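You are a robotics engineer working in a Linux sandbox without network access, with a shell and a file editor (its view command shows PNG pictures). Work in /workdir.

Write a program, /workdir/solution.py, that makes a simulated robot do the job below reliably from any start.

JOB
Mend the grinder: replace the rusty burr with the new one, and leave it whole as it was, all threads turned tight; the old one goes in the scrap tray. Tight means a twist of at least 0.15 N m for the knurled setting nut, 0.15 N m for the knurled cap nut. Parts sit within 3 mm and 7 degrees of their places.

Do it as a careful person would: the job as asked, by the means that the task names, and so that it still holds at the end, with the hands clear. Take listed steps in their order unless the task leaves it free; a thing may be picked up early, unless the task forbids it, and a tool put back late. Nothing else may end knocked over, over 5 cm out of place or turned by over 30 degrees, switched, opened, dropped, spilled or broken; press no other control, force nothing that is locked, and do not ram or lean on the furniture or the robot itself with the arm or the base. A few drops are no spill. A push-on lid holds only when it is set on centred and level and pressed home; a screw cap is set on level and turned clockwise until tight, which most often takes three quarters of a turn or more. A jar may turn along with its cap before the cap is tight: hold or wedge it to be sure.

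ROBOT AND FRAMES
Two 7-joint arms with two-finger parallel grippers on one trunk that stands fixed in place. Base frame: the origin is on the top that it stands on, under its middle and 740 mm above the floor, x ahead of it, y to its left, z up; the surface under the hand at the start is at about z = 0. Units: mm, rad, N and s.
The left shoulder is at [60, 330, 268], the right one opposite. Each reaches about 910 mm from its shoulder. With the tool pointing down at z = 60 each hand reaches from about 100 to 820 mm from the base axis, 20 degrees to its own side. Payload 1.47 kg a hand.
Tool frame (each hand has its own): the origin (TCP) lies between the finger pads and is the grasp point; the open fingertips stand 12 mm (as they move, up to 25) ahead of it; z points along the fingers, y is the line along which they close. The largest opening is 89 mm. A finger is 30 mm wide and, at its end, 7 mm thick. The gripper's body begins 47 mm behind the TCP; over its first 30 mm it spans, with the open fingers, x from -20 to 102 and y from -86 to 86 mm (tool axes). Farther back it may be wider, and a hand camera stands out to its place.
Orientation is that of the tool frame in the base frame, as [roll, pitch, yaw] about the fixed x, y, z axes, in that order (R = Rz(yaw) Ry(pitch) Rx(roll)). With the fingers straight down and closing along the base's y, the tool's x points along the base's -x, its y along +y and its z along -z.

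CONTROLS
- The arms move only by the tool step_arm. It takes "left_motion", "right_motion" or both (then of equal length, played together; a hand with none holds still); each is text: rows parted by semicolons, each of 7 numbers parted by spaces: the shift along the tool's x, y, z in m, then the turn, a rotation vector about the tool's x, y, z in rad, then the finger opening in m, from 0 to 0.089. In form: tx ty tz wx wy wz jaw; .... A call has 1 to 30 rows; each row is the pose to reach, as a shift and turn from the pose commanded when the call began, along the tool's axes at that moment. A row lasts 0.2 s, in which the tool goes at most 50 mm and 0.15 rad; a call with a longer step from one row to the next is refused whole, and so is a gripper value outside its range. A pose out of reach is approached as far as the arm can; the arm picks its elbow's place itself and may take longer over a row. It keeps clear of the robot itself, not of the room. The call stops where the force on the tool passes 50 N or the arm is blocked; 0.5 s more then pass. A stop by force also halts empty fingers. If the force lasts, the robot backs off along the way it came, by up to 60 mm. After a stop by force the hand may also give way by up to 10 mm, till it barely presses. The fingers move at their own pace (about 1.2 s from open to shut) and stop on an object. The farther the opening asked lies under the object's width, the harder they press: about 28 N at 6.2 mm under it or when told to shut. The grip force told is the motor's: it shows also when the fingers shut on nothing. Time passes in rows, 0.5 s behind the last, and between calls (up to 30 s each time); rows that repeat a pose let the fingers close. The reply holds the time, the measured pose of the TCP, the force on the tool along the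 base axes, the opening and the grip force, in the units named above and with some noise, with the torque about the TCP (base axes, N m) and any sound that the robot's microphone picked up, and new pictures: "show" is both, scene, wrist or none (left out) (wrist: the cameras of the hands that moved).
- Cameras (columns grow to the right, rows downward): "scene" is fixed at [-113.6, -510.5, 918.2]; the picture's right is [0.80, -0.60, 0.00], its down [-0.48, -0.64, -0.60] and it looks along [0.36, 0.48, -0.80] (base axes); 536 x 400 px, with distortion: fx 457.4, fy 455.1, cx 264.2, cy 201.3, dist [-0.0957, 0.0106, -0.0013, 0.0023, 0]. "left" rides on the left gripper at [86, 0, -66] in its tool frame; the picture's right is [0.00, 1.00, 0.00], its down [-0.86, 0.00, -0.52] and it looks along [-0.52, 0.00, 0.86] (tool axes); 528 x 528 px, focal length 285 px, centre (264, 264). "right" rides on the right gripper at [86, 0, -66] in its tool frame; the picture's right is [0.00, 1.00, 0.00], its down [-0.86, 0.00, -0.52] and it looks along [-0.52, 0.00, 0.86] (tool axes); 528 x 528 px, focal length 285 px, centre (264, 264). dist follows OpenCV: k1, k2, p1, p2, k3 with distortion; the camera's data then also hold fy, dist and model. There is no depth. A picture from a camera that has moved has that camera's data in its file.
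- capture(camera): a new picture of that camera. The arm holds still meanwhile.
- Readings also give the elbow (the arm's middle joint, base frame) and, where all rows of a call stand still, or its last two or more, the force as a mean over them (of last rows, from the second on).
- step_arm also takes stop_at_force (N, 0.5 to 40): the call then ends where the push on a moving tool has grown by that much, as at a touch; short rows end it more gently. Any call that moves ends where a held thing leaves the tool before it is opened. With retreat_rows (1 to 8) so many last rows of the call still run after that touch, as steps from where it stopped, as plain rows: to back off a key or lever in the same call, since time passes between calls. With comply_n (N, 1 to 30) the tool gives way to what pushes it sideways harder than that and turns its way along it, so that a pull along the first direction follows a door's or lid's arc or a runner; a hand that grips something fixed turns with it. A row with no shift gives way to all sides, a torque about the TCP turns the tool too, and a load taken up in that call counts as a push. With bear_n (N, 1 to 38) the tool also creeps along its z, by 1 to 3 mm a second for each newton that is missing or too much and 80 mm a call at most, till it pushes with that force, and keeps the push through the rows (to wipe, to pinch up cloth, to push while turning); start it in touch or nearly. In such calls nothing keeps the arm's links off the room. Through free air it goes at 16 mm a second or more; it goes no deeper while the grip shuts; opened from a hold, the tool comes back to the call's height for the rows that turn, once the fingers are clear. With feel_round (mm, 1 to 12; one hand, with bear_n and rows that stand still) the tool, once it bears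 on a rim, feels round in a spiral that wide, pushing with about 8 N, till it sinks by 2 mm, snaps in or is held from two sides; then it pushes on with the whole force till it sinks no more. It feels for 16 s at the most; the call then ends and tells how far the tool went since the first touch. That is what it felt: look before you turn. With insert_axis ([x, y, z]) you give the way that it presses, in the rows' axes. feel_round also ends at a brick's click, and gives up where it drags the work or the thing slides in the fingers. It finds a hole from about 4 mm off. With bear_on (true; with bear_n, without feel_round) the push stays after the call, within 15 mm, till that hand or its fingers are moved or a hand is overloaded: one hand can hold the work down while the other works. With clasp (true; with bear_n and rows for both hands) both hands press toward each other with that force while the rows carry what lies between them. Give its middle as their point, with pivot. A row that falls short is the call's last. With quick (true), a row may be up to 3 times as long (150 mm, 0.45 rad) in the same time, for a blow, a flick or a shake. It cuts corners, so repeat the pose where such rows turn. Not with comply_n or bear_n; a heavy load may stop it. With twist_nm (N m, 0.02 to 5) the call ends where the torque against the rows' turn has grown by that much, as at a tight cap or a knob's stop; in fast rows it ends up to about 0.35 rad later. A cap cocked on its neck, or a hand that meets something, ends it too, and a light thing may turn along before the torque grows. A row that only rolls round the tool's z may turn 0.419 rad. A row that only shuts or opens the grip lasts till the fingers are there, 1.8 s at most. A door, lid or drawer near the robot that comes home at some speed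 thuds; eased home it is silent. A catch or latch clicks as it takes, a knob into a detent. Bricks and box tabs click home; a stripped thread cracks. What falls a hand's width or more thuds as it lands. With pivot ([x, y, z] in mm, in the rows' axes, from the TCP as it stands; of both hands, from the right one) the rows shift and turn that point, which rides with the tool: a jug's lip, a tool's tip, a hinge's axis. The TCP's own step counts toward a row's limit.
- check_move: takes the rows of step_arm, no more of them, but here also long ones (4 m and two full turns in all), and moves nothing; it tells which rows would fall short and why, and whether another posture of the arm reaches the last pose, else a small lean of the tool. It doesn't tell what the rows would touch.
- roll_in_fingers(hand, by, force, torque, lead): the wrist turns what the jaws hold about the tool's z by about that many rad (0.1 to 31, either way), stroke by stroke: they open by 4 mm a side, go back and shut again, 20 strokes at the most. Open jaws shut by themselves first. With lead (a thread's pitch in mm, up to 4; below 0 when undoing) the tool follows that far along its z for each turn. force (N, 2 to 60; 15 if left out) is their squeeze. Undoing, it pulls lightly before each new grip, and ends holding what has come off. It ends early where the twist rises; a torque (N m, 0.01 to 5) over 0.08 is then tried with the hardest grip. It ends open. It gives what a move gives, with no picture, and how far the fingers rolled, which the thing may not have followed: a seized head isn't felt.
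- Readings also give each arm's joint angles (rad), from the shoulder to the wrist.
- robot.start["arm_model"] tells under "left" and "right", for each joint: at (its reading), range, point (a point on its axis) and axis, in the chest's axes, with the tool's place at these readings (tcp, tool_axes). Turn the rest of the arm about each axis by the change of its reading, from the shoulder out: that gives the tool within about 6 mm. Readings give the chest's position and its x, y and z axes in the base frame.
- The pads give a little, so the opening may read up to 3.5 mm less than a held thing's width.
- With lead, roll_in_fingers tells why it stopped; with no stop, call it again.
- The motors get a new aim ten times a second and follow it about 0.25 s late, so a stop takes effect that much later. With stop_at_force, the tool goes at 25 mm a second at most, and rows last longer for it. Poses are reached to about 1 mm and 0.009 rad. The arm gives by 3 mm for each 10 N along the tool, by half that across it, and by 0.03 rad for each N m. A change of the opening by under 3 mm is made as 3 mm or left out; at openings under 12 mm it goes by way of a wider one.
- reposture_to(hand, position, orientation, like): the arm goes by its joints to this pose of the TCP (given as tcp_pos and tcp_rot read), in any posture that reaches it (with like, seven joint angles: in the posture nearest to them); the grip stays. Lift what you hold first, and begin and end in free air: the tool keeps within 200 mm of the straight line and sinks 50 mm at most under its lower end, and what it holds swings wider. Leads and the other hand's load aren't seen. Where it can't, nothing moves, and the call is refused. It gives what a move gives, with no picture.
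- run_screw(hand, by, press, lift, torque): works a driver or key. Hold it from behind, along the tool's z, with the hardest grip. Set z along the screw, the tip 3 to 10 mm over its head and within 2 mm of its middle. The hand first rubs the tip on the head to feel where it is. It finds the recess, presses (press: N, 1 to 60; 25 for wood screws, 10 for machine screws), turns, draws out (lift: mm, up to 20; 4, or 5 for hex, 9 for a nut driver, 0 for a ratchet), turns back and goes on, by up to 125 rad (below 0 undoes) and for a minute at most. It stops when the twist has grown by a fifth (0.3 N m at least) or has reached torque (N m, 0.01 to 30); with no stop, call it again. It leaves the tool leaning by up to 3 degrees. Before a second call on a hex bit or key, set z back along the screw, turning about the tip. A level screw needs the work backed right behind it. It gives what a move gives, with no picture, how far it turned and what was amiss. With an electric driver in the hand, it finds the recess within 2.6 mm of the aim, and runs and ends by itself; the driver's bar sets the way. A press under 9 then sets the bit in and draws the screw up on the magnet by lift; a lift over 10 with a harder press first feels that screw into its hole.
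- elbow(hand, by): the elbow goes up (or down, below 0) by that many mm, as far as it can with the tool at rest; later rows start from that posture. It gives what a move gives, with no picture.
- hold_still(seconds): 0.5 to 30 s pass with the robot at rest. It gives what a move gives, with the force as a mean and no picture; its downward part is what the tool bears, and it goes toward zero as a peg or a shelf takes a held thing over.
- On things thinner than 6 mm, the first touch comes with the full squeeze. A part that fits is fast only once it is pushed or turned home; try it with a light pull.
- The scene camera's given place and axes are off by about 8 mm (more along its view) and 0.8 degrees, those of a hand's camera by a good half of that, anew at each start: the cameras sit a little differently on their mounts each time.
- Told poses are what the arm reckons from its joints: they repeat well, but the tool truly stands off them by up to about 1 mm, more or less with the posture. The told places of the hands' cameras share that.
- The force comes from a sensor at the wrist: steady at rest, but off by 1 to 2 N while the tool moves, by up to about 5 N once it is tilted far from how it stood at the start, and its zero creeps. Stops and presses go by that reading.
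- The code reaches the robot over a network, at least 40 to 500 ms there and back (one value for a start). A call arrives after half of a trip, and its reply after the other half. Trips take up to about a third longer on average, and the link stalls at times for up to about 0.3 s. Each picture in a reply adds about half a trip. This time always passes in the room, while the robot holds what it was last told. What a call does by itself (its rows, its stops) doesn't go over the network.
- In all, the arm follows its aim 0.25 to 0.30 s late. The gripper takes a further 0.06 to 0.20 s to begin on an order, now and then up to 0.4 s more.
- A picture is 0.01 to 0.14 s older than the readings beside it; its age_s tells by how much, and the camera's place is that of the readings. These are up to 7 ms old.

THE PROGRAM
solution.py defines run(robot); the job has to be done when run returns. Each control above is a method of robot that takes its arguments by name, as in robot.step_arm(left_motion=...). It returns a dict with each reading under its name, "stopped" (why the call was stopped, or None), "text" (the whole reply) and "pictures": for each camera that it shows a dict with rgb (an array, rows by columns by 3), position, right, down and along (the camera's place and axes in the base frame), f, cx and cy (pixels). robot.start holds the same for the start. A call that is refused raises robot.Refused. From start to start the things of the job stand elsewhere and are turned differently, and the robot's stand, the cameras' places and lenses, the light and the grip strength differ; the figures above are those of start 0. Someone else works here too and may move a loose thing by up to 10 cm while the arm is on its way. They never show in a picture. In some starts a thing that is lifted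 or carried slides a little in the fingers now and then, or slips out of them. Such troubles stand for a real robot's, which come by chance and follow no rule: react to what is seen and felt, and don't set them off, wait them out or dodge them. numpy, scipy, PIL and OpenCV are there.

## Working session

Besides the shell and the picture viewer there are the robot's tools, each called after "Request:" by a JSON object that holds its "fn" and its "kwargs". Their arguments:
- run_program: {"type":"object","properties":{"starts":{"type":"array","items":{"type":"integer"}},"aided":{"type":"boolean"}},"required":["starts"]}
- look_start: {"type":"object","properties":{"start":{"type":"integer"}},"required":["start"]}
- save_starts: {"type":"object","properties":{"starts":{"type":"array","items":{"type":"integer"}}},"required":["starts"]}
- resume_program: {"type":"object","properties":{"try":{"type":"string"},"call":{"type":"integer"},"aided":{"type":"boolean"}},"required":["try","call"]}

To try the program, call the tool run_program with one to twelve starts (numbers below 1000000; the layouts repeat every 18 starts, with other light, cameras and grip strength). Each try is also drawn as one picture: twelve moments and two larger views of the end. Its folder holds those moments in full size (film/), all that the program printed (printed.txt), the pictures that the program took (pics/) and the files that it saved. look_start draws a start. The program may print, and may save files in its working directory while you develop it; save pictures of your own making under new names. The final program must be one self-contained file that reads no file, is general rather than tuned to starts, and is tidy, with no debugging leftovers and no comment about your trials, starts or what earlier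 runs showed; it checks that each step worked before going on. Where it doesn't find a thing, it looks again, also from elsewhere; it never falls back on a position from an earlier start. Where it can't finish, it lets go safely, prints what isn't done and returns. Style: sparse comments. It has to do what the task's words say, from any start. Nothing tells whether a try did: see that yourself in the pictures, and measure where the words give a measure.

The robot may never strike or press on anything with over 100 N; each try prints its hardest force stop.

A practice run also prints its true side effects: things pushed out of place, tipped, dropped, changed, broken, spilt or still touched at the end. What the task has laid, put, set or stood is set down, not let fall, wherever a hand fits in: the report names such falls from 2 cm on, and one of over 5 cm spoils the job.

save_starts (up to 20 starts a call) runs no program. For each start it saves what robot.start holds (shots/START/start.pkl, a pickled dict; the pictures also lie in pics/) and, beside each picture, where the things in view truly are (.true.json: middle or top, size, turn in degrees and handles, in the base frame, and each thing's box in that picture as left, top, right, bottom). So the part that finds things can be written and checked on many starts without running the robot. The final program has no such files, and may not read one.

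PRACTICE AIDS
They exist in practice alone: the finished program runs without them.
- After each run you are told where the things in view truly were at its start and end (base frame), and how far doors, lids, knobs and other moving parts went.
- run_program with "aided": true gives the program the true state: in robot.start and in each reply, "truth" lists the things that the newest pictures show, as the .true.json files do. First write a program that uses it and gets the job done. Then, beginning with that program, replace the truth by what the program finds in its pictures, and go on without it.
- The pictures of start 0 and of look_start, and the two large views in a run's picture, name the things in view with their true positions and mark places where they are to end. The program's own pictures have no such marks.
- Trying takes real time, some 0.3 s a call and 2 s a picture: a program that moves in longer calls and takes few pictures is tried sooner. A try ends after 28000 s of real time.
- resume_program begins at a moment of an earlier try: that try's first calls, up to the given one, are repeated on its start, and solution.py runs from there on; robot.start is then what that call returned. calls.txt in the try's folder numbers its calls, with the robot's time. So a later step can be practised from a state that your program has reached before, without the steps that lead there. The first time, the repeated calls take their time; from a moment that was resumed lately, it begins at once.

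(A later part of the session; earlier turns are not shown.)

```bash
cd /workdir; cat src/d_find.py src/e_hand.py
```

```text
def search(view, shape, around, radius, hidden_by=(), keep=4):
    """The best fit of an upright shape near a point, as (score, pose)."""
    scale = np.linalg.norm(around - view.camera.p) / view.f
    tile = min(radius, 60 * scale)
    shifts, peaks = disc_of_shifts(tile, 1.5 * scale), []
    for offset in disc_of_shifts(radius + 0.7 * tile, 1.4 * tile) if radius > tile else [np.zeros(3)]:
        if view.sample(view.frame, view.project(around + offset + 20 * UP)):
            scores = view.scan(shape.core, upright(around + offset), shifts, 1.0, hidden_by=hidden_by)
            peaks.append((scores.max(), around + offset + shifts[scores.argmax()]))
    peaks.sort(key=lambda peak: -peak[0])
    fits = [fit_upright(view, shape, p, hidden_by) for value, p in peaks[:keep] if value > 0.6 * peaks[0][0]]
    return max(fits, key=lambda fit: fit[0], default=(0.0, upright(around)))


def fit_upright(view, shape, p, hidden_by=()):
    solids, pose = shape.solids, upright(p)
    if shape.period:
        shifts = disc_of_shifts(3, 1)
        pose = max((upright(p, yaw) for yaw in np.arange(0, shape.period, 0.05)),
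                   key=lambda trial: view.scan(shape.extras, trial, shifts, 1.0, 3.0, hidden_by).max())
        pose = upright(p + shifts[view.scan(solids, pose, shifts, 1.0, hidden_by=hidden_by).argmax()], pose.yaw)
    pose = refine([view], solids, pose, [3, 3, 0.3, 0, 0, 0.05 * bool(shape.period)], hidden_by=hidden_by)
    return view.score(solids, pose, hidden_by), pose


def calibrate(views, solids, pose, mount):
    """Fit the camera's mount and the grinder's pose together, from views round the grinder."""
    shifts = np.vstack([disc_of_shifts(12, 1) + z * UP for z in (-6, -3, 0, 3, 6)])
    poses = []
    for view in views:
        rough = Pose(pose.p + shifts[view.scan(solids, pose, shifts, hidden_by=BOX_WALLS).argmax()], pose.R)
        poses.append(refine([view], solids, rough, [5, 5, 5, 0.01, 0.01, 0.03], hidden_by=BOX_WALLS))
    x, freedom = np.zeros(12), np.array([5, 5, 5, 0.012, 0.012, 0.012, 10, 10, 0.3, 0, 0, 0.1])

    def unpack(x):
        return mount.nudged((x * freedom)[:6]), pose.nudged((x * freedom)[6:])

    def residuals(x, matches, tolerance):
        on_tool, grinder = unpack(x)
        return np.concatenate([x] + [misfit(v, m, grinder, v.tool @ on_tool, tolerance) for v, m in zip(views, matches)])

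    for reach, tolerance in ((2.0, 20.0), (2.0, 0.6), (1.5, 0.6)):
        matches = [v.match(solids, p, reach, BOX_WALLS) for v, p in zip(views, poses)]
        x = least_squares(residuals, x, method="lm", args=(matches, tolerance)).x
        poses = [unpack(x)[1]] * len(views)
        for view in views:
            view.set_mount(unpack(x)[0])
    return unpack(x)


def find_patch(view, colour, z, size):
    """The pose of a plain coloured rectangle of about this size, if the view shows it whole."""
    mask = cv2.morphologyEx(view.coloured(colour) & view.open, cv2.MORPH_OPEN, np.ones((7, 7), np.uint8))
    for outline in cv2.findContours(mask, cv2.RETR_EXTERNAL, cv2.CHAIN_APPROX_NONE)[0]:
        points = view.on_level(outline[:, 0], z)[:, :2].astype(np.float32)
        middle, sides, angle = cv2.minAreaRect(points)
        if np.allclose(sorted(sides), size, atol=20) and cv2.contourArea(points) > 0.7 * sides[0] * sides[1]:
            return upright(at(middle, 0), math.radians(angle + 90 * (sides[1] > sides[0])))
    return None


def outline_of(part):
    """The solids by which a part is known however it is turned about its own axis."""
    return part.solids if part.shape is CRANK else part.shape.core


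def middle_of(part, pose):
    """The point on the ground under the middle of a part's round body."""
    return at(pose.place(part.middle), pose.place(part.points)[:, 2].min())


def rest_poses(part):
    """The ways in which a part can rest on the origin, in one list for each side that may be down."""
    for rest in ((0, 0, 0), *part.shape.rests):
        pose = Pose(np.zeros(3), turn(rest))
        pose = Pose(-middle_of(part, pose), pose.R)
        is_round = abs(pose.R[2, 2]) > 0.999 and part.shape is not CRANK
        yield [upright(np.zeros(3), yaw) @ pose for yaw in np.arange(0, 2 * PI, 7 if is_round else 3.6 / np.ptp(part.points))]


def guesses(views, part, places, rise=0.5, tile=100):
    """The best fits, as (score, pose), of a part that rests in any way on any of these places."""
    solids, found = outline_of(part), []
    tiles = np.unique(views[0].project(places) // tile, axis=0, return_inverse=True)[1].ravel()
    for group in (places[tiles == k] for k in np.unique(tiles)):
        middle = group.mean(axis=0)
        blur = max(1.0, round(1.2 * views[0].f / np.linalg.norm(middle - views[0].camera.p) * 2) / 2)
        for poses in rest_poses(part):
            scores = np.array([sum(view.scan(solids, upright(middle) @ pose, group - middle, blur, 3.0) for view in views)
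                               for pose in poses])
            k, i = np.unravel_index(scores.argmax(), scores.shape)
            found.append((scores[k, i], upright(group[i]) @ poses[k]))
    found.sort(key=lambda fit: -fit[0])
    return sorted((settle(views, part, pose, rise) for _, pose in found[:6]), key=lambda fit: -fit[0])


def settle(views, part, pose, rise):
    """Refine the pose of a part that rests anyhow; gives (score, pose)."""
    solids, middle = outline_of(part), part.points.mean(axis=0)
    centred = [Placed(solid, upright(-middle)) for solid in solids]
    pose = pose @ upright(middle)
    for _ in range(2):
        pose = refine(views, centred, pose, [3, 3, rise, 0.03 * rise, 0.03 * rise, 0.15])
    return np.mean([view.score(centred, pose) for view in views]), pose @ upright(-middle)


def is_rusty(view, pose):
    red, _, blue = np.log(view.sample(view.rgb, view.project(pose.place(cloud(BURR.core)))) + 4).T
    return np.median(red - blue) > 1.1


class Table:
    """A map of the table top that tells where bare wood has been seen."""

    CELL = 5.0
    CORNER = np.array([-100.0, -800.0])

    def __init__(self):
        x, y = np.meshgrid(np.arange(180), np.arange(320), indexing="ij")
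        self.points = np.stack([x, y, 0 * x], -1) * self.CELL + at(self.CORNER, 0)
        self.bare = np.zeros(x.shape, bool)

    def cells(self, points):
        index = np.clip(np.round((points[..., :2] - self.CORNER) / self.CELL), 0, np.array(self.bare.shape) - 1).astype(int)
        return index[..., 0], index[..., 1]

    def add(self, view):
        self.bare |= view.sample(view.coloured("wood") & view.open, view.project(self.points)) > 0

    def disc(self, middle, radius):
        return np.linalg.norm(self.points[..., :2] - middle[:2], axis=-1) < radius

    def crowding(self, ground, known):
        """A measure of how much points run into, or come near, the known things and whatever is not ground."""
        depth = cv2.distanceTransform((~ground).astype(np.uint8), cv2.DIST_L2, 5) * self.CELL
        foreign = np.where(depth > self.CELL, 20 + 3 * depth, 0).clip(0, 270).astype(np.float32)
        wall = np.flatnonzero(ground.sum(axis=1) > 8).max()
        foreign[wall:] = 1000
        heights = foreign.copy()
        for points in known:
            np.maximum.at(heights, self.cells(points), points[:, 2])
        near, wide = (cv2.dilate(heights, cv2.getStructuringElement(cv2.MORPH_ELLIPSE, (n, n))) for n in (3, 11))

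        def measure(points):
            cells, z = self.cells(points), np.maximum(points[:, 2], MAT_TOP)
            if (foreign[cells] - z).max() > 50:
                return math.inf
            into, by, around = (np.clip(h - z, 0, 15) for h in (heights[cells], near[cells], wide[cells] * 1.15 - 1))
            return 20 * into.max() + 20 * math.sqrt(into.sum()) + 6 * math.sqrt(by.sum()) + 2 * math.sqrt(around.sum())
        return measure
# ---------------------------------------------------------------- hands

class Setback(Exception):
    """A step did not work and may be tried again."""


class OutOfReach(Setback):
    pass


class Missing(Setback):
    pass


WRIST = np.array([0, 0, -247.0])
ELBOW_OUT = [1.2, -1.2, -1.0, 2.1, -1.0, 1.9, 0.0]
BODY = [Block([-20, -60, -80], [20, 60, -47]), Block([-42, -54, -280], [42, 54, -80]),
        Block([20, -18, -110], [102, 18, -47]), Block([-64, -22, -130], [-42, 22, -80])]
BODY_POINTS = cloud(BODY, 12)


def camera_pose(picture):
    axes = np.c_[picture["right"], picture["down"], picture["along"]]
    return Pose(np.array(picture["position"], float), Rotation.from_matrix(axes).as_matrix())


def turn_between(a, b):
    return Rotation.from_matrix(a.T @ b).as_rotvec()


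def heading_of(axes):
    return math.atan2(axes[1, 0], axes[0, 0])


def lean_of(axes):
    return -math.asin(axes[2, 0])


def grip_pose(part, foot, axes):
    """The tool's pose for a standing part; the lower corners of the fingertips stay off the ground."""
    height = max(part.tip, 1.5 + 15 * abs(axes[2, 0]))
    return Pose(foot + height * UP - fingertip(part.width) * axes[:, 2], axes)


def side_grips(part):
    """The tool's poses for taking a fallen part by its sides or its ends, but for those that it or the ground bars."""
    pose, shape = part.pose, part.shape
    points, axis = pose.place(cloud(outline_of(part), 3.0)), pose.R[:, 2]
    ground = max(points[:, 2].min(), 0)
    ways = list(product(shape.waists, np.arange(0, 2 * PI, PI / 6 if pose.tilt > 2.95 else PI)))
    if abs(axis[2]) < 0.4:
        ways += product([(part.middle, 2 * part.middle[2] + 2 * part.radius * abs(axis[2]))], (-PI / 2, PI / 2))
    for ((waist, width), twist), lean in product(ways, np.arange(-1.0, 0.9, 0.1)):
        R, waist = facing(math.atan2(axis[1], axis[0]) + twist, lean), pose.place(waist)
        depth = min(7, (waist[2] - ground - 1.5 - 15 * abs(math.sin(lean))) / math.cos(lean))
        grip = Pose(waist + (depth - fingertip(width)) * R[:, 2], R)
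        stages = [(width + 3, 0)] + [(shape.girth, rise) for rise in (0, 15, 30)]
        if depth > 2.5 and grip.place(BODY_POINTS)[:, 2].min() > ground + 10 and not any(
                block.contains(grip.local(points - rise * UP)).any()
                for opening, rise in stages for block in BODY + finger_blocks(opening)):
            yield grip


def tipping(part, grip):
    """The least tilt at which a grip can set a fallen part down, with a fall counted as more; and the lean for it."""
    hold, leans = grip.inverse() @ part.pose, np.arange(-1.0, 0.46, 0.05)
    ups = -np.c_[np.sin(leans), 0 * leans, np.cos(leans)]
    cosines = np.clip(ups @ hold.R[:, 2], -1, 1)
    fall = (ups @ hold.place(part.points).T).min(axis=1) + 15 * abs(ups[:, 0]) - fingertip(part.width) * ups[:, 2]
    tilts = np.arccos(abs(cosines) if part.shape.ends_alike else cosines) + 0.04 * np.maximum(fall - 8, 0)
    return max(tilts.min(), 0.2), leans[tilts.argmin()]


class Hand:
    STROKE = 2.8            # the wrist rolls this far to either side

    def __init__(self, robot, name):
        self.robot, self.name = robot, name
        self.side = 1 if name == "left" else -1
        self.shoulder = np.add(robot.start["arm_model"][name]["point"][0], robot.start["chest position"])
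        self.other_shoulder = self.shoulder * [1, -1, 1]
        self.read(robot.start)
        self.pose, self.jaw = self.measured, 89.0
        self.told_mount = self.mount = self.measured.inverse() @ camera_pose(robot.start["pictures"][name])
        self.calibrated = False
        self.part = self.hold = self.gripped = None
        self.tare, self.blocked = np.zeros(3), []

    def read(self, reply):
        def own(key):
            return np.array(reply[f"{self.name}_{key}"], float)

        self.measured = Pose(own("tcp_pos"), Rotation.from_euler("xyz", own("tcp_rot")).as_matrix())
        self.force = own("mean force" if f"{self.name}_mean force" in reply else "ft_force")
        self.torque, self.opening = own("torque"), float(own("opening"))
        self.roll = self.side * own("joint angles")[6]

    def look(self):
        return View(self.robot.capture(camera=self.name)["pictures"][self.name], self.measured, self.mount, self.opening)

    def bearing(self, p):
        return np.arctan2(p[..., 1] - self.shoulder[1], p[..., 0] - self.shoulder[0])

    def span(self, wrist):
        return np.linalg.norm(wrist - self.shoulder, axis=-1)

    def strain(self, wrist):
        """How far a place for the wrist lies outside the range in which this arm works well."""
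        span = self.span(wrist)
        return max(0, 2 * (300 - span), 5 * (span - 640)) + 5 * max(0, 170 - flat_distance(wrist, self.other_shoulder))

    def points(self, opening):
        """Points on the hand and on what it holds, in the tool frame."""
        held = [self.hold.place(self.part.points[::3])] if self.part else []
        return np.vstack([BODY_POINTS, cloud(finger_blocks(opening), 9), *held])

    def motion(self, rows):
        text = ";".join(" ".join(f"{x:.5f}" for x in (*shift / 1000, *spin, jaw / 1000)) for shift, spin, jaw in rows)
        return {f"{self.name}_motion": text}

    def rows(self, poses):
        """Rows for a run of poses, whose turns may add up to more than half a circle."""
        rows, last = [], np.zeros(3)
        for pose in poses:
            spin = turn_between(self.pose.R, pose.R)
            last = min(spin, spin * (1 - 2 * PI / (np.linalg.norm(spin) + 1e-9)), key=lambda v: np.linalg.norm(v - last))
            rows.append((self.pose.local(pose.p), last, self.jaw))
        return rows

    def send(self, rows, **options):
        """Play rows of (shift, turn, jaw) and keep track of the commanded pose; tells if a touch ended them."""
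        try:
            reply = self.robot.step_arm(**self.motion(rows), **options)
        except self.robot.Refused as refusal:
            raise Setback(f"a move was refused: {refusal}")
        self.read(reply)
        start, (shift, spin, self.jaw), stopped = self.pose, rows[-1], reply["stopped"] or ""
        goal = start @ Pose(shift, turn(spin))
        error, slant = self.measured.p - goal.p, turn_between(goal.R, self.measured.R)
        short = np.linalg.norm(error) > 5 or np.linalg.norm(slant) > 0.08
        if "on the row's line" in stopped:
            way = (goal.p - start.p) / max(np.linalg.norm(goal.p - start.p), 1e-6)
            self.pose = Pose(goal.p + way * (error @ way), goal.R)
        elif stopped or short:
            self.pose = self.measured
        elif np.linalg.norm(self.force) < 2.5 and abs(self.torque[2]) < 0.05:
            self.pose = Pose(goal.p + 0.2 * error, goal.R @ turn(0.2 * slant))
        else:
            self.pose = goal
        if self.part and ("left the tool" in stopped or self.opening < self.gripped - 7):
            part, self.part = self.part, None
            part.pose, part.lost = upright(at(self.held.p, 0)), True
            raise Setback(f"the {part.name} has left the {self.name} hand")
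        if "as much as was asked" in stopped or "by the amount asked" in stopped:
            return True
        if stopped:
            raise Setback(f"the {self.name} arm {stopped}")
        if short:
            raise OutOfReach(f"the {self.name} arm fell short")
        return False

    def follow(self, poses, rest=0, **options):
        poses = poses + poses[-1:] * rest
        for first in range(0, len(poses), 20):
            if self.send(self.rows(poses[first:first + 20]), **options):
                return True
        return False

    def line(self, start, goal, swing=0.0, step=45.0):
        """Poses along a straight line, on which the tool swings about the vertical by so much."""
        rest = turn_between(start.R, rot_z(-swing) @ goal.R)
        n = math.ceil(max(np.linalg.norm(goal.p - start.p) / step, (abs(swing) + np.linalg.norm(rest)) / 0.135, 1))
        return [Pose(start.p + t * (goal.p - start.p), rot_z(t * swing) @ start.R @ turn(t * rest))
                for t in np.arange(1, n + 1) / n]

    def move(self, goal, step=45.0, rest=0, **options):
        return self.follow(self.line(self.pose, goal, step=step), rest, **options)

    def shift(self, by, **options):
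        return self.move(Pose(self.pose.p + by, self.pose.R), **options)

    def set_jaw(self, opening):
        self.send([(np.zeros(3), np.zeros(3), opening)] * 3)

    def spin(self, angle, rise=0.0, rate=0.41, about=np.zeros(3), rest=0, **options):
        """Roll the downward tool anticlockwise about a point in its frame."""
        calls = 1 + int(abs(angle) / rate / 26)
        n = 1 + int(abs(angle) / rate / calls)
        shares = np.minimum(np.arange(1, n + rest + 1) / n, 1) / calls
        rows = [(about - rot_z(-t * angle) @ about - t * rise * UP, -t * angle * UP, self.jaw) for t in shares]
        return any(self.send(rows, **options) for _ in range(calls))

    def regrip(self, p, roll):
        """Let go, roll the wrist back about this point and grip again."""
        part, self.part = self.part, None
        shift, angle, jaw = self.pose.local(p), roll - self.roll, part.width + 9
        n = math.ceil(abs(angle) / 0.41)
        rows = [(shift * UP, np.zeros(3), 0.0), (shift * UP, np.zeros(3), jaw), (shift, np.zeros(3), jaw)]
        self.send(rows + [(shift, -angle * UP * k / n, jaw) for k in [*range(1, n + 1), n, n, n]])
        self.tare = self.force
        self.shut_on(part)

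    def shut_on(self, part, anyhow=False):
        self.set_jaw(0.0)
        if not (self.opening > 6 if anyhow else part.width - 4 < self.opening < part.width + 2):
            raise Setback(f"the fingers did not close on the {part.name}")
        self.part, self.gripped = part, self.opening

    def let_go(self, room=18.0):
        part, self.part = self.part, None
        part.pose = self.held
        self.set_jaw(min(89.0, self.gripped + room))

    def release(self):
        self.let_go()
        self.move(self.high(self.pose), step=20)

    def lowest(self, pose):
        return pose.place(self.points(18.0))[:, 2].min()

    def high(self, pose):
        return Pose(pose.p + max(0, CLEAR_HEIGHT - self.lowest(pose)) * UP, pose.R)

    def swing_to(self, goal):
        """The turn about the vertical that brings the tool to a pose without unwinding the wrist past its end."""
        start, end = self.bearing(self.pose.p), self.bearing(goal.p)
        return wrap(goal.yaw - end) + wrap(end - start) - self.roll - wrap(self.pose.yaw - start - self.roll)

    def route(self, goal):
        """Poses that lead over all that stands on the table, and round the own shoulder."""
        path = self.line(self.high(self.pose), self.high(goal), self.swing_to(goal), step=10.0)
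        nearest = min(220, flat_distance(self.pose.p, self.shoulder), flat_distance(goal.p, self.shoulder))
        corners = [self.high(self.pose)]
        for pose in path[(len(path) - 1) % 4::4]:
            out = at(pose.p - self.shoulder, 0)
            corners.append(Pose(pose.p + out * max(0, nearest / np.linalg.norm(out) - 1), pose.R))
        return corners + [goal]

    def can_reach(self, goal):
        corners = self.route(goal)
        corners = corners[:-2:1 + len(corners) // 20] + corners[-2:]
        return "fall short" not in self.robot.check_move(**self.motion(self.rows(corners)))["text"]

    def travel(self, goal):
        if flat_distance(goal.p, self.pose.p) > 25 or abs(self.swing_to(goal)) > 0.4:
            if abs(self.swing_to(goal)) > 1.2 and self.pose.R[2, 2] < -0.9995:
                self.move(self.high(self.pose))
                with suppress(OutOfReach):
                    self.spin(self.swing_to(goal))
            corners = [self.pose] + self.route(goal)[:-1]
            self.follow([pose for a, b in zip(corners, corners[1:]) for pose in self.line(a, b)], rest=1)
        elif self.lowest(goal) > CLEAR_HEIGHT - 1:
            self.move(goal, rest=1)
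        if self.lowest(goal) < CLEAR_HEIGHT - 1:
            self.lower(goal, 8)

    def lower(self, goal, force, slack=0.0):
        """Go down to a pose by feel; tells if the hand has touched something within the slack."""
        touched = self.move(goal, step=5, rest=1, stop_at_force=force)
        if touched and self.measured.p[2] > goal.p[2] + slack:
            self.blocked.append(goal)
            raise Setback(f"the {self.name} hand met something on its way down")
        return touched

    def shy_away(self):
        """Tilt the wrist away from a shoulder that is close by."""
        for shoulder in (self.shoulder, self.other_shoulder):
            away = at(self.pose.place(WRIST) - shoulder, 0)
            if np.linalg.norm(away) < 250:
                tilt = turn(0.15 * np.cross(UP, away) / np.linalg.norm(away))
                self.move(Pose(self.pose.p, tilt @ self.pose.R), stop_at_force=6)

    def change_posture(self, control, **arguments):
        with suppress(self.robot.Refused):
            self.read(control(hand=self.name, **arguments))
            self.pose = self.measured

    def stand_by(self):
        """Go to the side with the elbow out, which turns the shoulder's housing out of the other hand's way."""
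        place = [290.0, self.side * 480.0, 400.0]
        self.raise_elbow()
        self.travel(Pose(np.array(place), facing(0.0)))
        self.change_posture(self.robot.reposture_to, position=place, orientation=[PI, 0, 0], like=ELBOW_OUT)

    def raise_elbow(self):
        self.change_posture(self.robot.elbow, by=300)

    def pose_for(self, foot, heading):
        """The tool's pose that stands the held part on a point, upright to within what the camera can tell."""
        R = facing(heading, self.part.lean)
        axis = R @ self.hold.R[:, 2]
        normal = np.cross(axis, UP)
        R = turn(normal / (np.linalg.norm(normal) + 1e-9) * max(0, math.acos(np.clip(axis[2], -1, 1)) - 0.03)) @ R
        return Pose(foot - R @ self.hold.p, R)

    def heading_for(self, yaw):
        """The heading at which the held part has this yaw."""
        return yaw - (self.pose_for(np.zeros(3), 0.0) @ self.hold).yaw

    @property
    def held(self):
        return self.measured @ self.hold
```

```bash
cd /workdir; sed -n 1,400p src/f_job.py
```

```text
# ---------------------------------------------------------------- the scene

SEEN = 0.4
TIGHT = 0.3
ATTEMPTS = 12


class Bench:
    """What stands where, and how the hands find it and find room."""

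    def __init__(self, robot):
        self.hands = [Hand(robot, "left"), Hand(robot, "right")]
        self.hand, self.shunned = self.hands[0], None
        self.parts = grinder_parts()
        self.old_burr, _, self.hopper, _, self.crank, self.cap = self.parts
        self.new_burr = replace(self.old_burr, name="new burr")
        self.fitted = list(self.parts)
        self.table = Table()
        self.grinder = self.tray = self.mat = None

    def use_hand(self, *places):
        """The hand that best reaches the grinder and these places, with the other one out of its way."""
        wrists = np.array([at(self.grinder.p, 480)] + [at(p, 280) for p in places])

        def cost(hand):
            by_other_arm = any(flat_distance(p, hand.other_shoulder) < 175 for p in places)
            return max(650, *hand.span(wrists)) + 200 * by_other_arm + 1000 * (hand is self.shunned)

        hand = min(self.hands, key=cost)
        if hand is not self.hand:
            self.hand.stand_by()
            self.hand = hand
            hand.raise_elbow()
        if not hand.calibrated:
            self.calibrate(hand)
        return hand

    def look_down(self, hand, p, z, twist=0.0):
        hand.travel(Pose(at(p, z), facing(hand.bearing(p) + twist)))
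        return hand.look()

    def survey(self):
        """Look over the table till the grinder, the tray and the mat are found."""
        best = SEEN
        for x, y in ((310, 230), (270, 150), (290, 340)):
            for hand in sorted(self.hands, key=lambda h: h.side * h.pose.p[1]):
                hand.travel(Pose(np.array([x, hand.side * y, 350.0]), facing(0.0)))
            for hand in self.hands:
                view = hand.look()
                self.note_table(view)
                value, pose = search(view, replace(BOX, core=stack(self.fitted)),
                                     np.array([270, hand.side * 0.6 * y, 0]), 260, BOX_WALLS)
                if value > best:
                    best, self.grinder = value, pose
            if all(thing is not None for thing in (self.grinder, self.tray, self.mat)):
                self.hands[1].stand_by()
                return
        raise Setback("the grinder, the tray or the mat was not found")

    def note_table(self, view):
        self.table.add(view)
        self.tray = find_patch(view, "red", 26, (110, 130)) or self.tray
        self.mat = find_patch(view, "blue", MAT_TOP, (110, 110)) or self.mat

    def calibrate(self, hand):
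        """Find how the camera sits on the hand by looking at the grinder from three sides."""
        hand.jaw = 89.0
        aside = upright(self.grinder.p, hand.bearing(self.grinder.p)).place([0, hand.side * 50, 0])
        views = [self.look_down(hand, aside, 300)]
        self.find_grinder(views[0], 25)
        views += [self.look_down(hand, self.grinder.p, z, twist) for twist, z in ((1.6, 250), (-1.6, 235))]
        solids = [*stack(self.fitted), *BOX.extras]
        mount, grinder = calibrate(views, solids, self.grinder, hand.told_mount)
        if min(view.score(solids, grinder, BOX_WALLS) for view in views) < SEEN:
            raise Setback("the views of the grinder do not agree")
        hand.mount, self.grinder, hand.calibrated = mount, grinder, True
        for view in views:
            self.table.add(view)

    def find_grinder(self, view, radius):
        for reach in (radius, 130):
            value, pose = search(view, replace(BOX, core=stack(self.fitted)), at(self.grinder.p, 0), reach, BOX_WALLS)
            if value > SEEN:
                self.grinder = upright(at(pose.p, 0), self.grinder.yaw + wrap(pose.yaw - self.grinder.yaw, BOX.period))
                return
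        raise Setback("the grinder is not where it was")

    def check_grinder(self, view, but=None):
        """Bring the grinder's pose up to date, and make sure that it stands under the hand."""
        before, hand = self.grinder, self.hand
        solids = assembly([part for part in self.fitted if part is not but])
        hidden_by = BOX_WALLS + ([Placed(s, but.seated) for s in but.solids] if but in self.fitted else [])
        if hand.part:
            hidden_by += [Placed(s, before.inverse() @ view.tool @ hand.hold) for s in hand.part.solids]
        shifts = disc_of_shifts(8, 0.5)
        pose = Pose(before.p + shifts[view.scan(solids, before, shifts, hidden_by=hidden_by).argmax()], before.R)
        pose = refine([view], solids, pose, [3, 3, 0.01, 0, 0, 0.05], hidden_by=hidden_by)
        if view.score(solids, pose, hidden_by) > SEEN:
            self.grinder = pose
        else:
            self.find_grinder(self.look_down(hand, before.p, 340), 25)
        if flat_distance(before.p, self.grinder.p) > 4:
            raise Setback("the grinder has moved")

    def others(self, part):
        """What can hide a part on the grinder, in the grinder's frame."""
        return assembly([other for other in self.fitted if other is not part]) + BOX_WALLS

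    def on_grinder(self, view, part):
        """The height of a part on the shaft, or None if it is not there."""
        best, top = (SEEN, None), SHAFT_TOP - (50 if part is self.hopper else 0)
        for low in np.arange(part.seat - 1, top, 12):
            hidden_by = [Placed(solid, upright(-low * UP)) for solid in self.others(part)]
            rises = np.arange(0, 12, 0.5)
            scores = view.scan(part.shape.core, self.grinder @ upright(low * UP), np.outer(rises, UP), 0.5, 1.5, hidden_by)
            if scores.max() > best[0]:
                best = scores.max(), low + rises[scores.argmax()]
        return best[1]

    def note_yaw(self, view, part):
        """Measure how the hopper or the crank is turned on the grinder; a loose crank sags."""
        trials = [self.grinder @ Pose(part.seat * UP, rot_z(part.yaw + by) @ rot_y(sag))
                  for by in np.arange(-0.5, 0.5, 0.03 / part.shape.period) * part.shape.period
                  for sag in (0.0, 0.13)[:1 + (part is self.crank)]]
        pose = max(trials, key=lambda trial: view.scan(part.shape.extras, trial, disc_of_shifts(1.5, 1), 1.0).max())
        pose = refine([view], part.solids, pose, [0.5, 0.5, 1, 0.02, 0.02, 0.05])
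        if view.score(part.shape.extras, pose) < 0.25:
            raise Setback(f"the turn of the {part.name} could not be seen")
        part.yaw = wrap(pose.yaw - self.grinder.yaw)
        if part.home_yaw is None:
            part.home_yaw = part.yaw

    def level_at(self, view, part, p):
        """The height of what a part stands on, by the colour round its foot."""
        if p[2] > BOX_TOP / 2:
            return BOX_TOP
        angles = np.linspace(0, 2 * PI, 24)
        ring = view.project(p + (part.radius + 6) * np.c_[np.cos(angles), np.sin(angles), 0 * angles])
        for colour, level in (("blue", MAT_TOP), ("red", TRAY_FLOOR)):
            if view.sample(view.coloured(colour), ring).mean() > 0.3:
                return level
        return 0.0

    def spot(self, view, part, radius):
        """Look for a standing part round its last place."""
        value, pose = search(view, part.shape, part.pose.p, radius)
        level = self.level_at(view, part, pose.p)
        if abs(level - pose.p[2]) > 2:
            value, pose = search(view, part.shape, view.on_level(view.project(pose.p), level), 6)
        part.lost = value < SEEN + 0.1
        if not part.lost:
            yaw = part.pose.yaw + wrap(pose.yaw - part.pose.yaw, part.shape.period or 2 * PI)
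            part.pose = upright(at(pose.p, level), yaw)
        return not part.lost

    def loose(self, but):
        return [part for part in self.parts + [self.new_burr]
                if part.pose is not None and not part.lost and part not in (but, *self.fitted)]

    def things(self, but):
        """Points on the grinder and on each loose part whose place is known."""
        return ([self.grinder.place(cloud(assembly(self.fitted) + BOX_WALLS))]
                + [part.pose.place(part.points) for part in self.loose(but)])

    def unexplained(self, view, part):
        """The places on the table where the view shows something that is not accounted for."""
        odd = view.open & ~(view.coloured("wood") | view.coloured("blue") | view.coloured("red"))
        for points in self.things(part):
            cv2.fillConvexPoly(odd, cv2.convexHull(np.round(view.project(points)).astype(np.int32)), 0)
        odd = cv2.morphologyEx(odd, cv2.MORPH_OPEN, np.ones((3, 3), np.uint8))
        odd = cv2.dilate(odd, cv2.getStructuringElement(cv2.MORPH_ELLIPSE, (int(part.radius / 2) | 1,) * 2))
        places = view.on_level(np.argwhere(odd[::2, ::2])[:, ::-1] * 2, 8) - 8 * UP
        ground = cv2.erode(cv2.dilate(self.ground().astype(np.uint8), np.ones((7, 7))), np.ones((11, 11))) > 0
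        return places[ground[self.table.cells(places)] & (np.linalg.norm(places - view.camera.p, axis=1) < 520)]

    def ground(self):
        """The cells of the table that hold nothing but known things."""
        known = self.table.disc(self.grinder.p, 95) | self.table.disc(self.tray.p, 95) | self.table.disc(self.mat.p, 85)
        patches = cv2.morphologyEx((self.table.bare | known).astype(np.uint8), cv2.MORPH_OPEN, np.ones((5, 5), np.uint8))
        labels = cv2.connectedComponents(patches)[1]
        return labels == labels[self.table.cells(self.grinder.p)]

    def locate(self, part):
        """Find a part that has been dropped or moved, however it lies."""
        middle, rejected = part.pose.p, []
        if flat_distance(middle, self.grinder.p) < 70 and self.fits_next(part):
            if self.on_grinder(self.look_round(self.grinder.p, 234, 0.0), part) is not None:
                self.fitted.append(part)
                part.lost = False
                return
        for p, z, twist in ([(middle, 234, twist) for twist in (0.0, 2.1, -2.1)]
                            + [(self.grinder.p, 250, twist) for twist in (1.6, -1.6, 0.0)]
                            + [(np.array([300, y, 0]), 340, twist) for y in (0, 250, -250) for twist in (1.5, -1.5)]):
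            view = self.look_round(p, z, twist)
            self.note_table(view)
            fits = guesses([view], part, self.unexplained(view, part))[:3]
            if p is self.grinder.p and self.hopper not in self.fitted:
                fits += guesses([view], part, self.grinder.place(disc_of_shifts(62, 2) + BOX_TOP * UP))[:2]
            for value, pose in fits:
                place = middle_of(part, pose)
                if value > SEEN - 0.05 and all(np.linalg.norm(place - other) > 15 for other in rejected):
                    if self.inspect(part, place):
                        return
                    rejected.append(place)
        raise Missing(f"the {part.name} was not found")

    def look_round(self, p, z, twist):
        """Look down from over a place, or from as near to it as there is room."""
        hand = self.use_hand(p)
        hand.jaw = 89.0
        options = [Pose(at(p, z) - [back, 0, 0], facing(hand.bearing(p) + twist)) for back in range(0, 250, 40)]
        hand.travel(self.roomiest(hand, options, 89.0, extra=lambda pose: flat_distance(pose.p, p)))
        return hand.look()

    def fits_next(self, part):
        return len(self.fitted) == (0 if part.shape is BURR else self.parts.index(part))

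    def inspect(self, part, place):
        """Look at a place from close by and from two sides; tells if the part rests there."""
        hand, views = self.use_hand(place), []
        hand.jaw = 89.0
        for side in (1, -1):
            options = [Pose(at(place, place[2] + z), facing(hand.bearing(place) + side * twist))
                       for twist in np.arange(0.6, 2.6, 0.3) for z in np.array([70, 110, 160, 220]) + np.ptp(part.points[:, 2])]
            with suppress(OutOfReach):
                hand.travel(self.roomiest(hand, options, 89.0, extra=lambda pose: pose.p[2] / 2))
                views.append(hand.look())
        if not views:
            return False
        place = at(place, self.level_at(views[0], part, place))
        value, pose = max(guesses(views, part, place + disc_of_shifts(14, 1.2), 3.0, 2000),
                          key=lambda fit: fit[0] - 0.04 * np.clip(abs(middle_of(part, fit[1])[2] - place[2]), 1, 6))
        if value < SEEN + 0.05 or (part.shape is BURR and is_rusty(views[0], pose) != (part is self.old_burr)):
            return False
        part.pose = pose if pose.tilt > 0.3 else upright(at(pose.p, place[2]), pose.yaw)
        if part is self.hopper and pose.tilt <= 0.3:
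            self.spot(views[-1], part, 6)
        part.lost = False
        return True

    def crowding(self, but):
        flat = [self.tray.place(cloud(TRAY)), self.mat.place(cloud(MAT))]
        return self.table.crowding(self.ground(), self.things(but) + flat)

    def roomiest(self, hand, options, opening, but=None, extra=lambda pose: 0.0, then=None):
        """Of some poses for the tool, the one within reach that has most room and strains the arm least.

        If `then` is given, the pose that lies so far from it counts as well.
        """
        crowding, points = self.crowding(but), hand.points(opening)

        def stages(pose):
            return [pose, pose @ then] if then else [pose]

        def cost(pose):
            twist = abs(wrap(pose.yaw - hand.bearing(pose.p)))
            strain = max(hand.strain(pose.place(WRIST)), hand.strain(at(pose.place(WRIST), 480)))
            tries = sum(flat_distance(b.p, pose.p) < 15 and np.linalg.norm(turn_between(b.R, pose.R)) < 0.25
                        for b in hand.blocked)
            return crowding(pose.place(points)) + strain + 10 * twist + 500 * (twist > 2.75) + 400 * tries

        ranked = sorted(((sum(map(cost, stages(pose))) + extra(pose), pose) for pose in options), key=lambda item: item[0])
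        for value, pose in ranked[:30]:
            if value < math.inf and all(map(hand.can_reach, stages(pose))):
                return pose
        raise OutOfReach(f"the {hand.name} hand does not reach there")

    def parking(self, hand, tool, twists, then=None):
        """A pose on a bare place near the grinder, for a tool pose that puts the held part on the origin."""
        covered = ~(self.table.bare & self.ground()) | self.table.disc(self.tray.p, 75) | self.table.disc(self.mat.p, 65)
        for points in self.things(hand.part):
            covered[self.table.cells(points)] = True
        room = cv2.distanceTransform((~covered).astype(np.uint8), cv2.DIST_L2, 5) * self.table.CELL
        places = self.table.points[46:112:4, 60:260:4].reshape(-1, 3)
        footprint = (tool @ hand.hold).place(hand.part.points[::5])
        poses = [upright(p, hand.bearing(p) + twist) for p in places[room[self.table.cells(places)] > 30] for twist in twists]

        def cost(pose):
            place = pose @ tool.inverse()
            gap = room[self.table.cells(place.place(footprint))].min()
            cramp = max(0, 230 - min(flat_distance(place.p, other.shoulder) for other in self.hands))
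            return 0.4 * flat_distance(pose.p, self.grinder.p) + 0.04 * max(0, 85 - gap) ** 2 + 1000 * (gap < 10) + 3 * cramp

        options = sorted((pose @ tool for pose in poses), key=lambda pose: cost(pose) + hand.strain(pose.place(WRIST)))
        return self.roomiest(hand, options[:400], hand.gripped + 20, hand.part, cost, then)


# ---------------------------------------------------------------- the job

class Repair(Bench):
    def __init__(self, robot):
        super().__init__(robot)
        self.plan = ([(self.take_off, part) for part in reversed(self.parts)]
                     + [(self.put_on, part) for part in [self.new_burr] + self.parts[1:]]
                     + [(self.line_up, self.crank), (self.tighten, self.cap)])
        self.corrections = 0

    def run(self):
        self.persist(self.survey)
        self.persist(self.note_crank)
        searches = 2
        while self.plan:
            try:
                self.hand.raise_elbow()
                self.persist(*self.plan[0])
                self.plan.pop(0)
            except Missing:
                if self.hopper not in self.fitted or not searches:
                    raise
                searches -= 1
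                self.plan_search()

    def plan_search(self):
        """A part that is nowhere to be seen may be in the hopper, so that has to come off."""
        (step, missing), above = self.plan[0], self.fitted[2:]
        dig = [(self.take_off, part) for part in [*reversed(above), missing]]
        if step == self.put_on:
            self.plan = dig + [(self.put_on, part) for part in above] + self.plan
        else:
            self.plan = dig + self.plan[len(dig):]

    def persist(self, step, *arguments):
        self.shunned = None
        for attempt in range(ATTEMPTS):
            try:
                if attempt:
                    self.back_off()
                if self.hand is self.shunned and self.hand.part:
                    self.park(self.hand)
                return step(*arguments)
            except Setback as setback:
                print(setback)
                if attempt == ATTEMPTS - 1 or isinstance(setback, Missing):
                    raise
                if isinstance(setback, OutOfReach) or attempt % 4 == 3:
                    self.shunned = self.hand

    def back_off(self):
        hand = self.hand
        if hand.part in self.fitted:
            hand.let_go()
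        elif not hand.part and hand.opening > 3 and hand.jaw < 45:
            hand.set_jaw(min(89.0, max(hand.opening + 10, 45.0)))
        try:
            self.rise(hand)
        except OutOfReach:
            hand.shy_away()
            self.rise(hand)

    def leave(self):
        """Set down what is still held, and clear the hands."""
        for last_resort in (False, False, True):
            try:
                self.back_off()
                if self.hand.part and not last_resort:
                    self.park(self.hand)
                return self.hand.stand_by()
            except Setback as setback:
                print(setback)

    def note_crank(self):
        hand = self.use_hand()
        view = self.look_down(hand, self.grinder.p, 270, 0.8)
        self.check_grinder(view, self.crank)
        self.note_yaw(view, self.crank)
        self.hopper.yaw = self.crank.yaw

    # ------------------------------------------------------------ handling

    def best_grip(self, hand, part, pose, leans=()):
        """The tool's axes for gripping a standing part; other leans than its own serve only where it is hemmed in."""
        headings = pose.yaw + np.array([0, PI]) if part.shape.period else hand.bearing(pose.p) + np.arange(-10, 11) * 0.25

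        def cost(grip):
            """A part that is not round fixes the tool's twist on the grinder, too."""
            on_grinder = grip.yaw - pose.yaw + self.grinder.yaw + (part.home_yaw or part.yaw)
            twist = abs(wrap(on_grinder - hand.bearing(self.grinder.p))) if part.shape.period else 0
            off = abs(lean_of(grip.R) - part.lean)
            return 10 * twist + 400 * (twist > 2.75) + 120 * (off > 0.01) + 100 * off

        options = [grip_pose(part, pose.p, facing(heading, lean)) for heading in headings for lean in (part.lean, *leans)]
        return self.roomiest(hand, options, part.width + 12, part, cost).R

    def close_in(self, hand, goal, slack=3.0):
        """Go straight down to a grip."""
        hand.move(Pose(at(goal.p, hand.pose.p[2]), goal.R), rest=3)
        hand.tare = hand.force
        if hand.lower(goal, 4, slack):
            hand.shift(UP)

    def grip(self, hand, part, pose, axes):
        hand.jaw = part.width + 12
        self.close_in(hand, grip_pose(part, pose.p, axes))
        hand.shut_on(part)
        hand.hold = hand.measured.inverse() @ pose
        hand.hold.p[1] = 0.0

    def check_hold(self, hand, view):
        """Measure how the part sits in the fingers; tells whether it sits as it was taken."""
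        part, pivot, before = hand.part, np.array([0, 0, 18.0]), view.tool @ hand.hold
```

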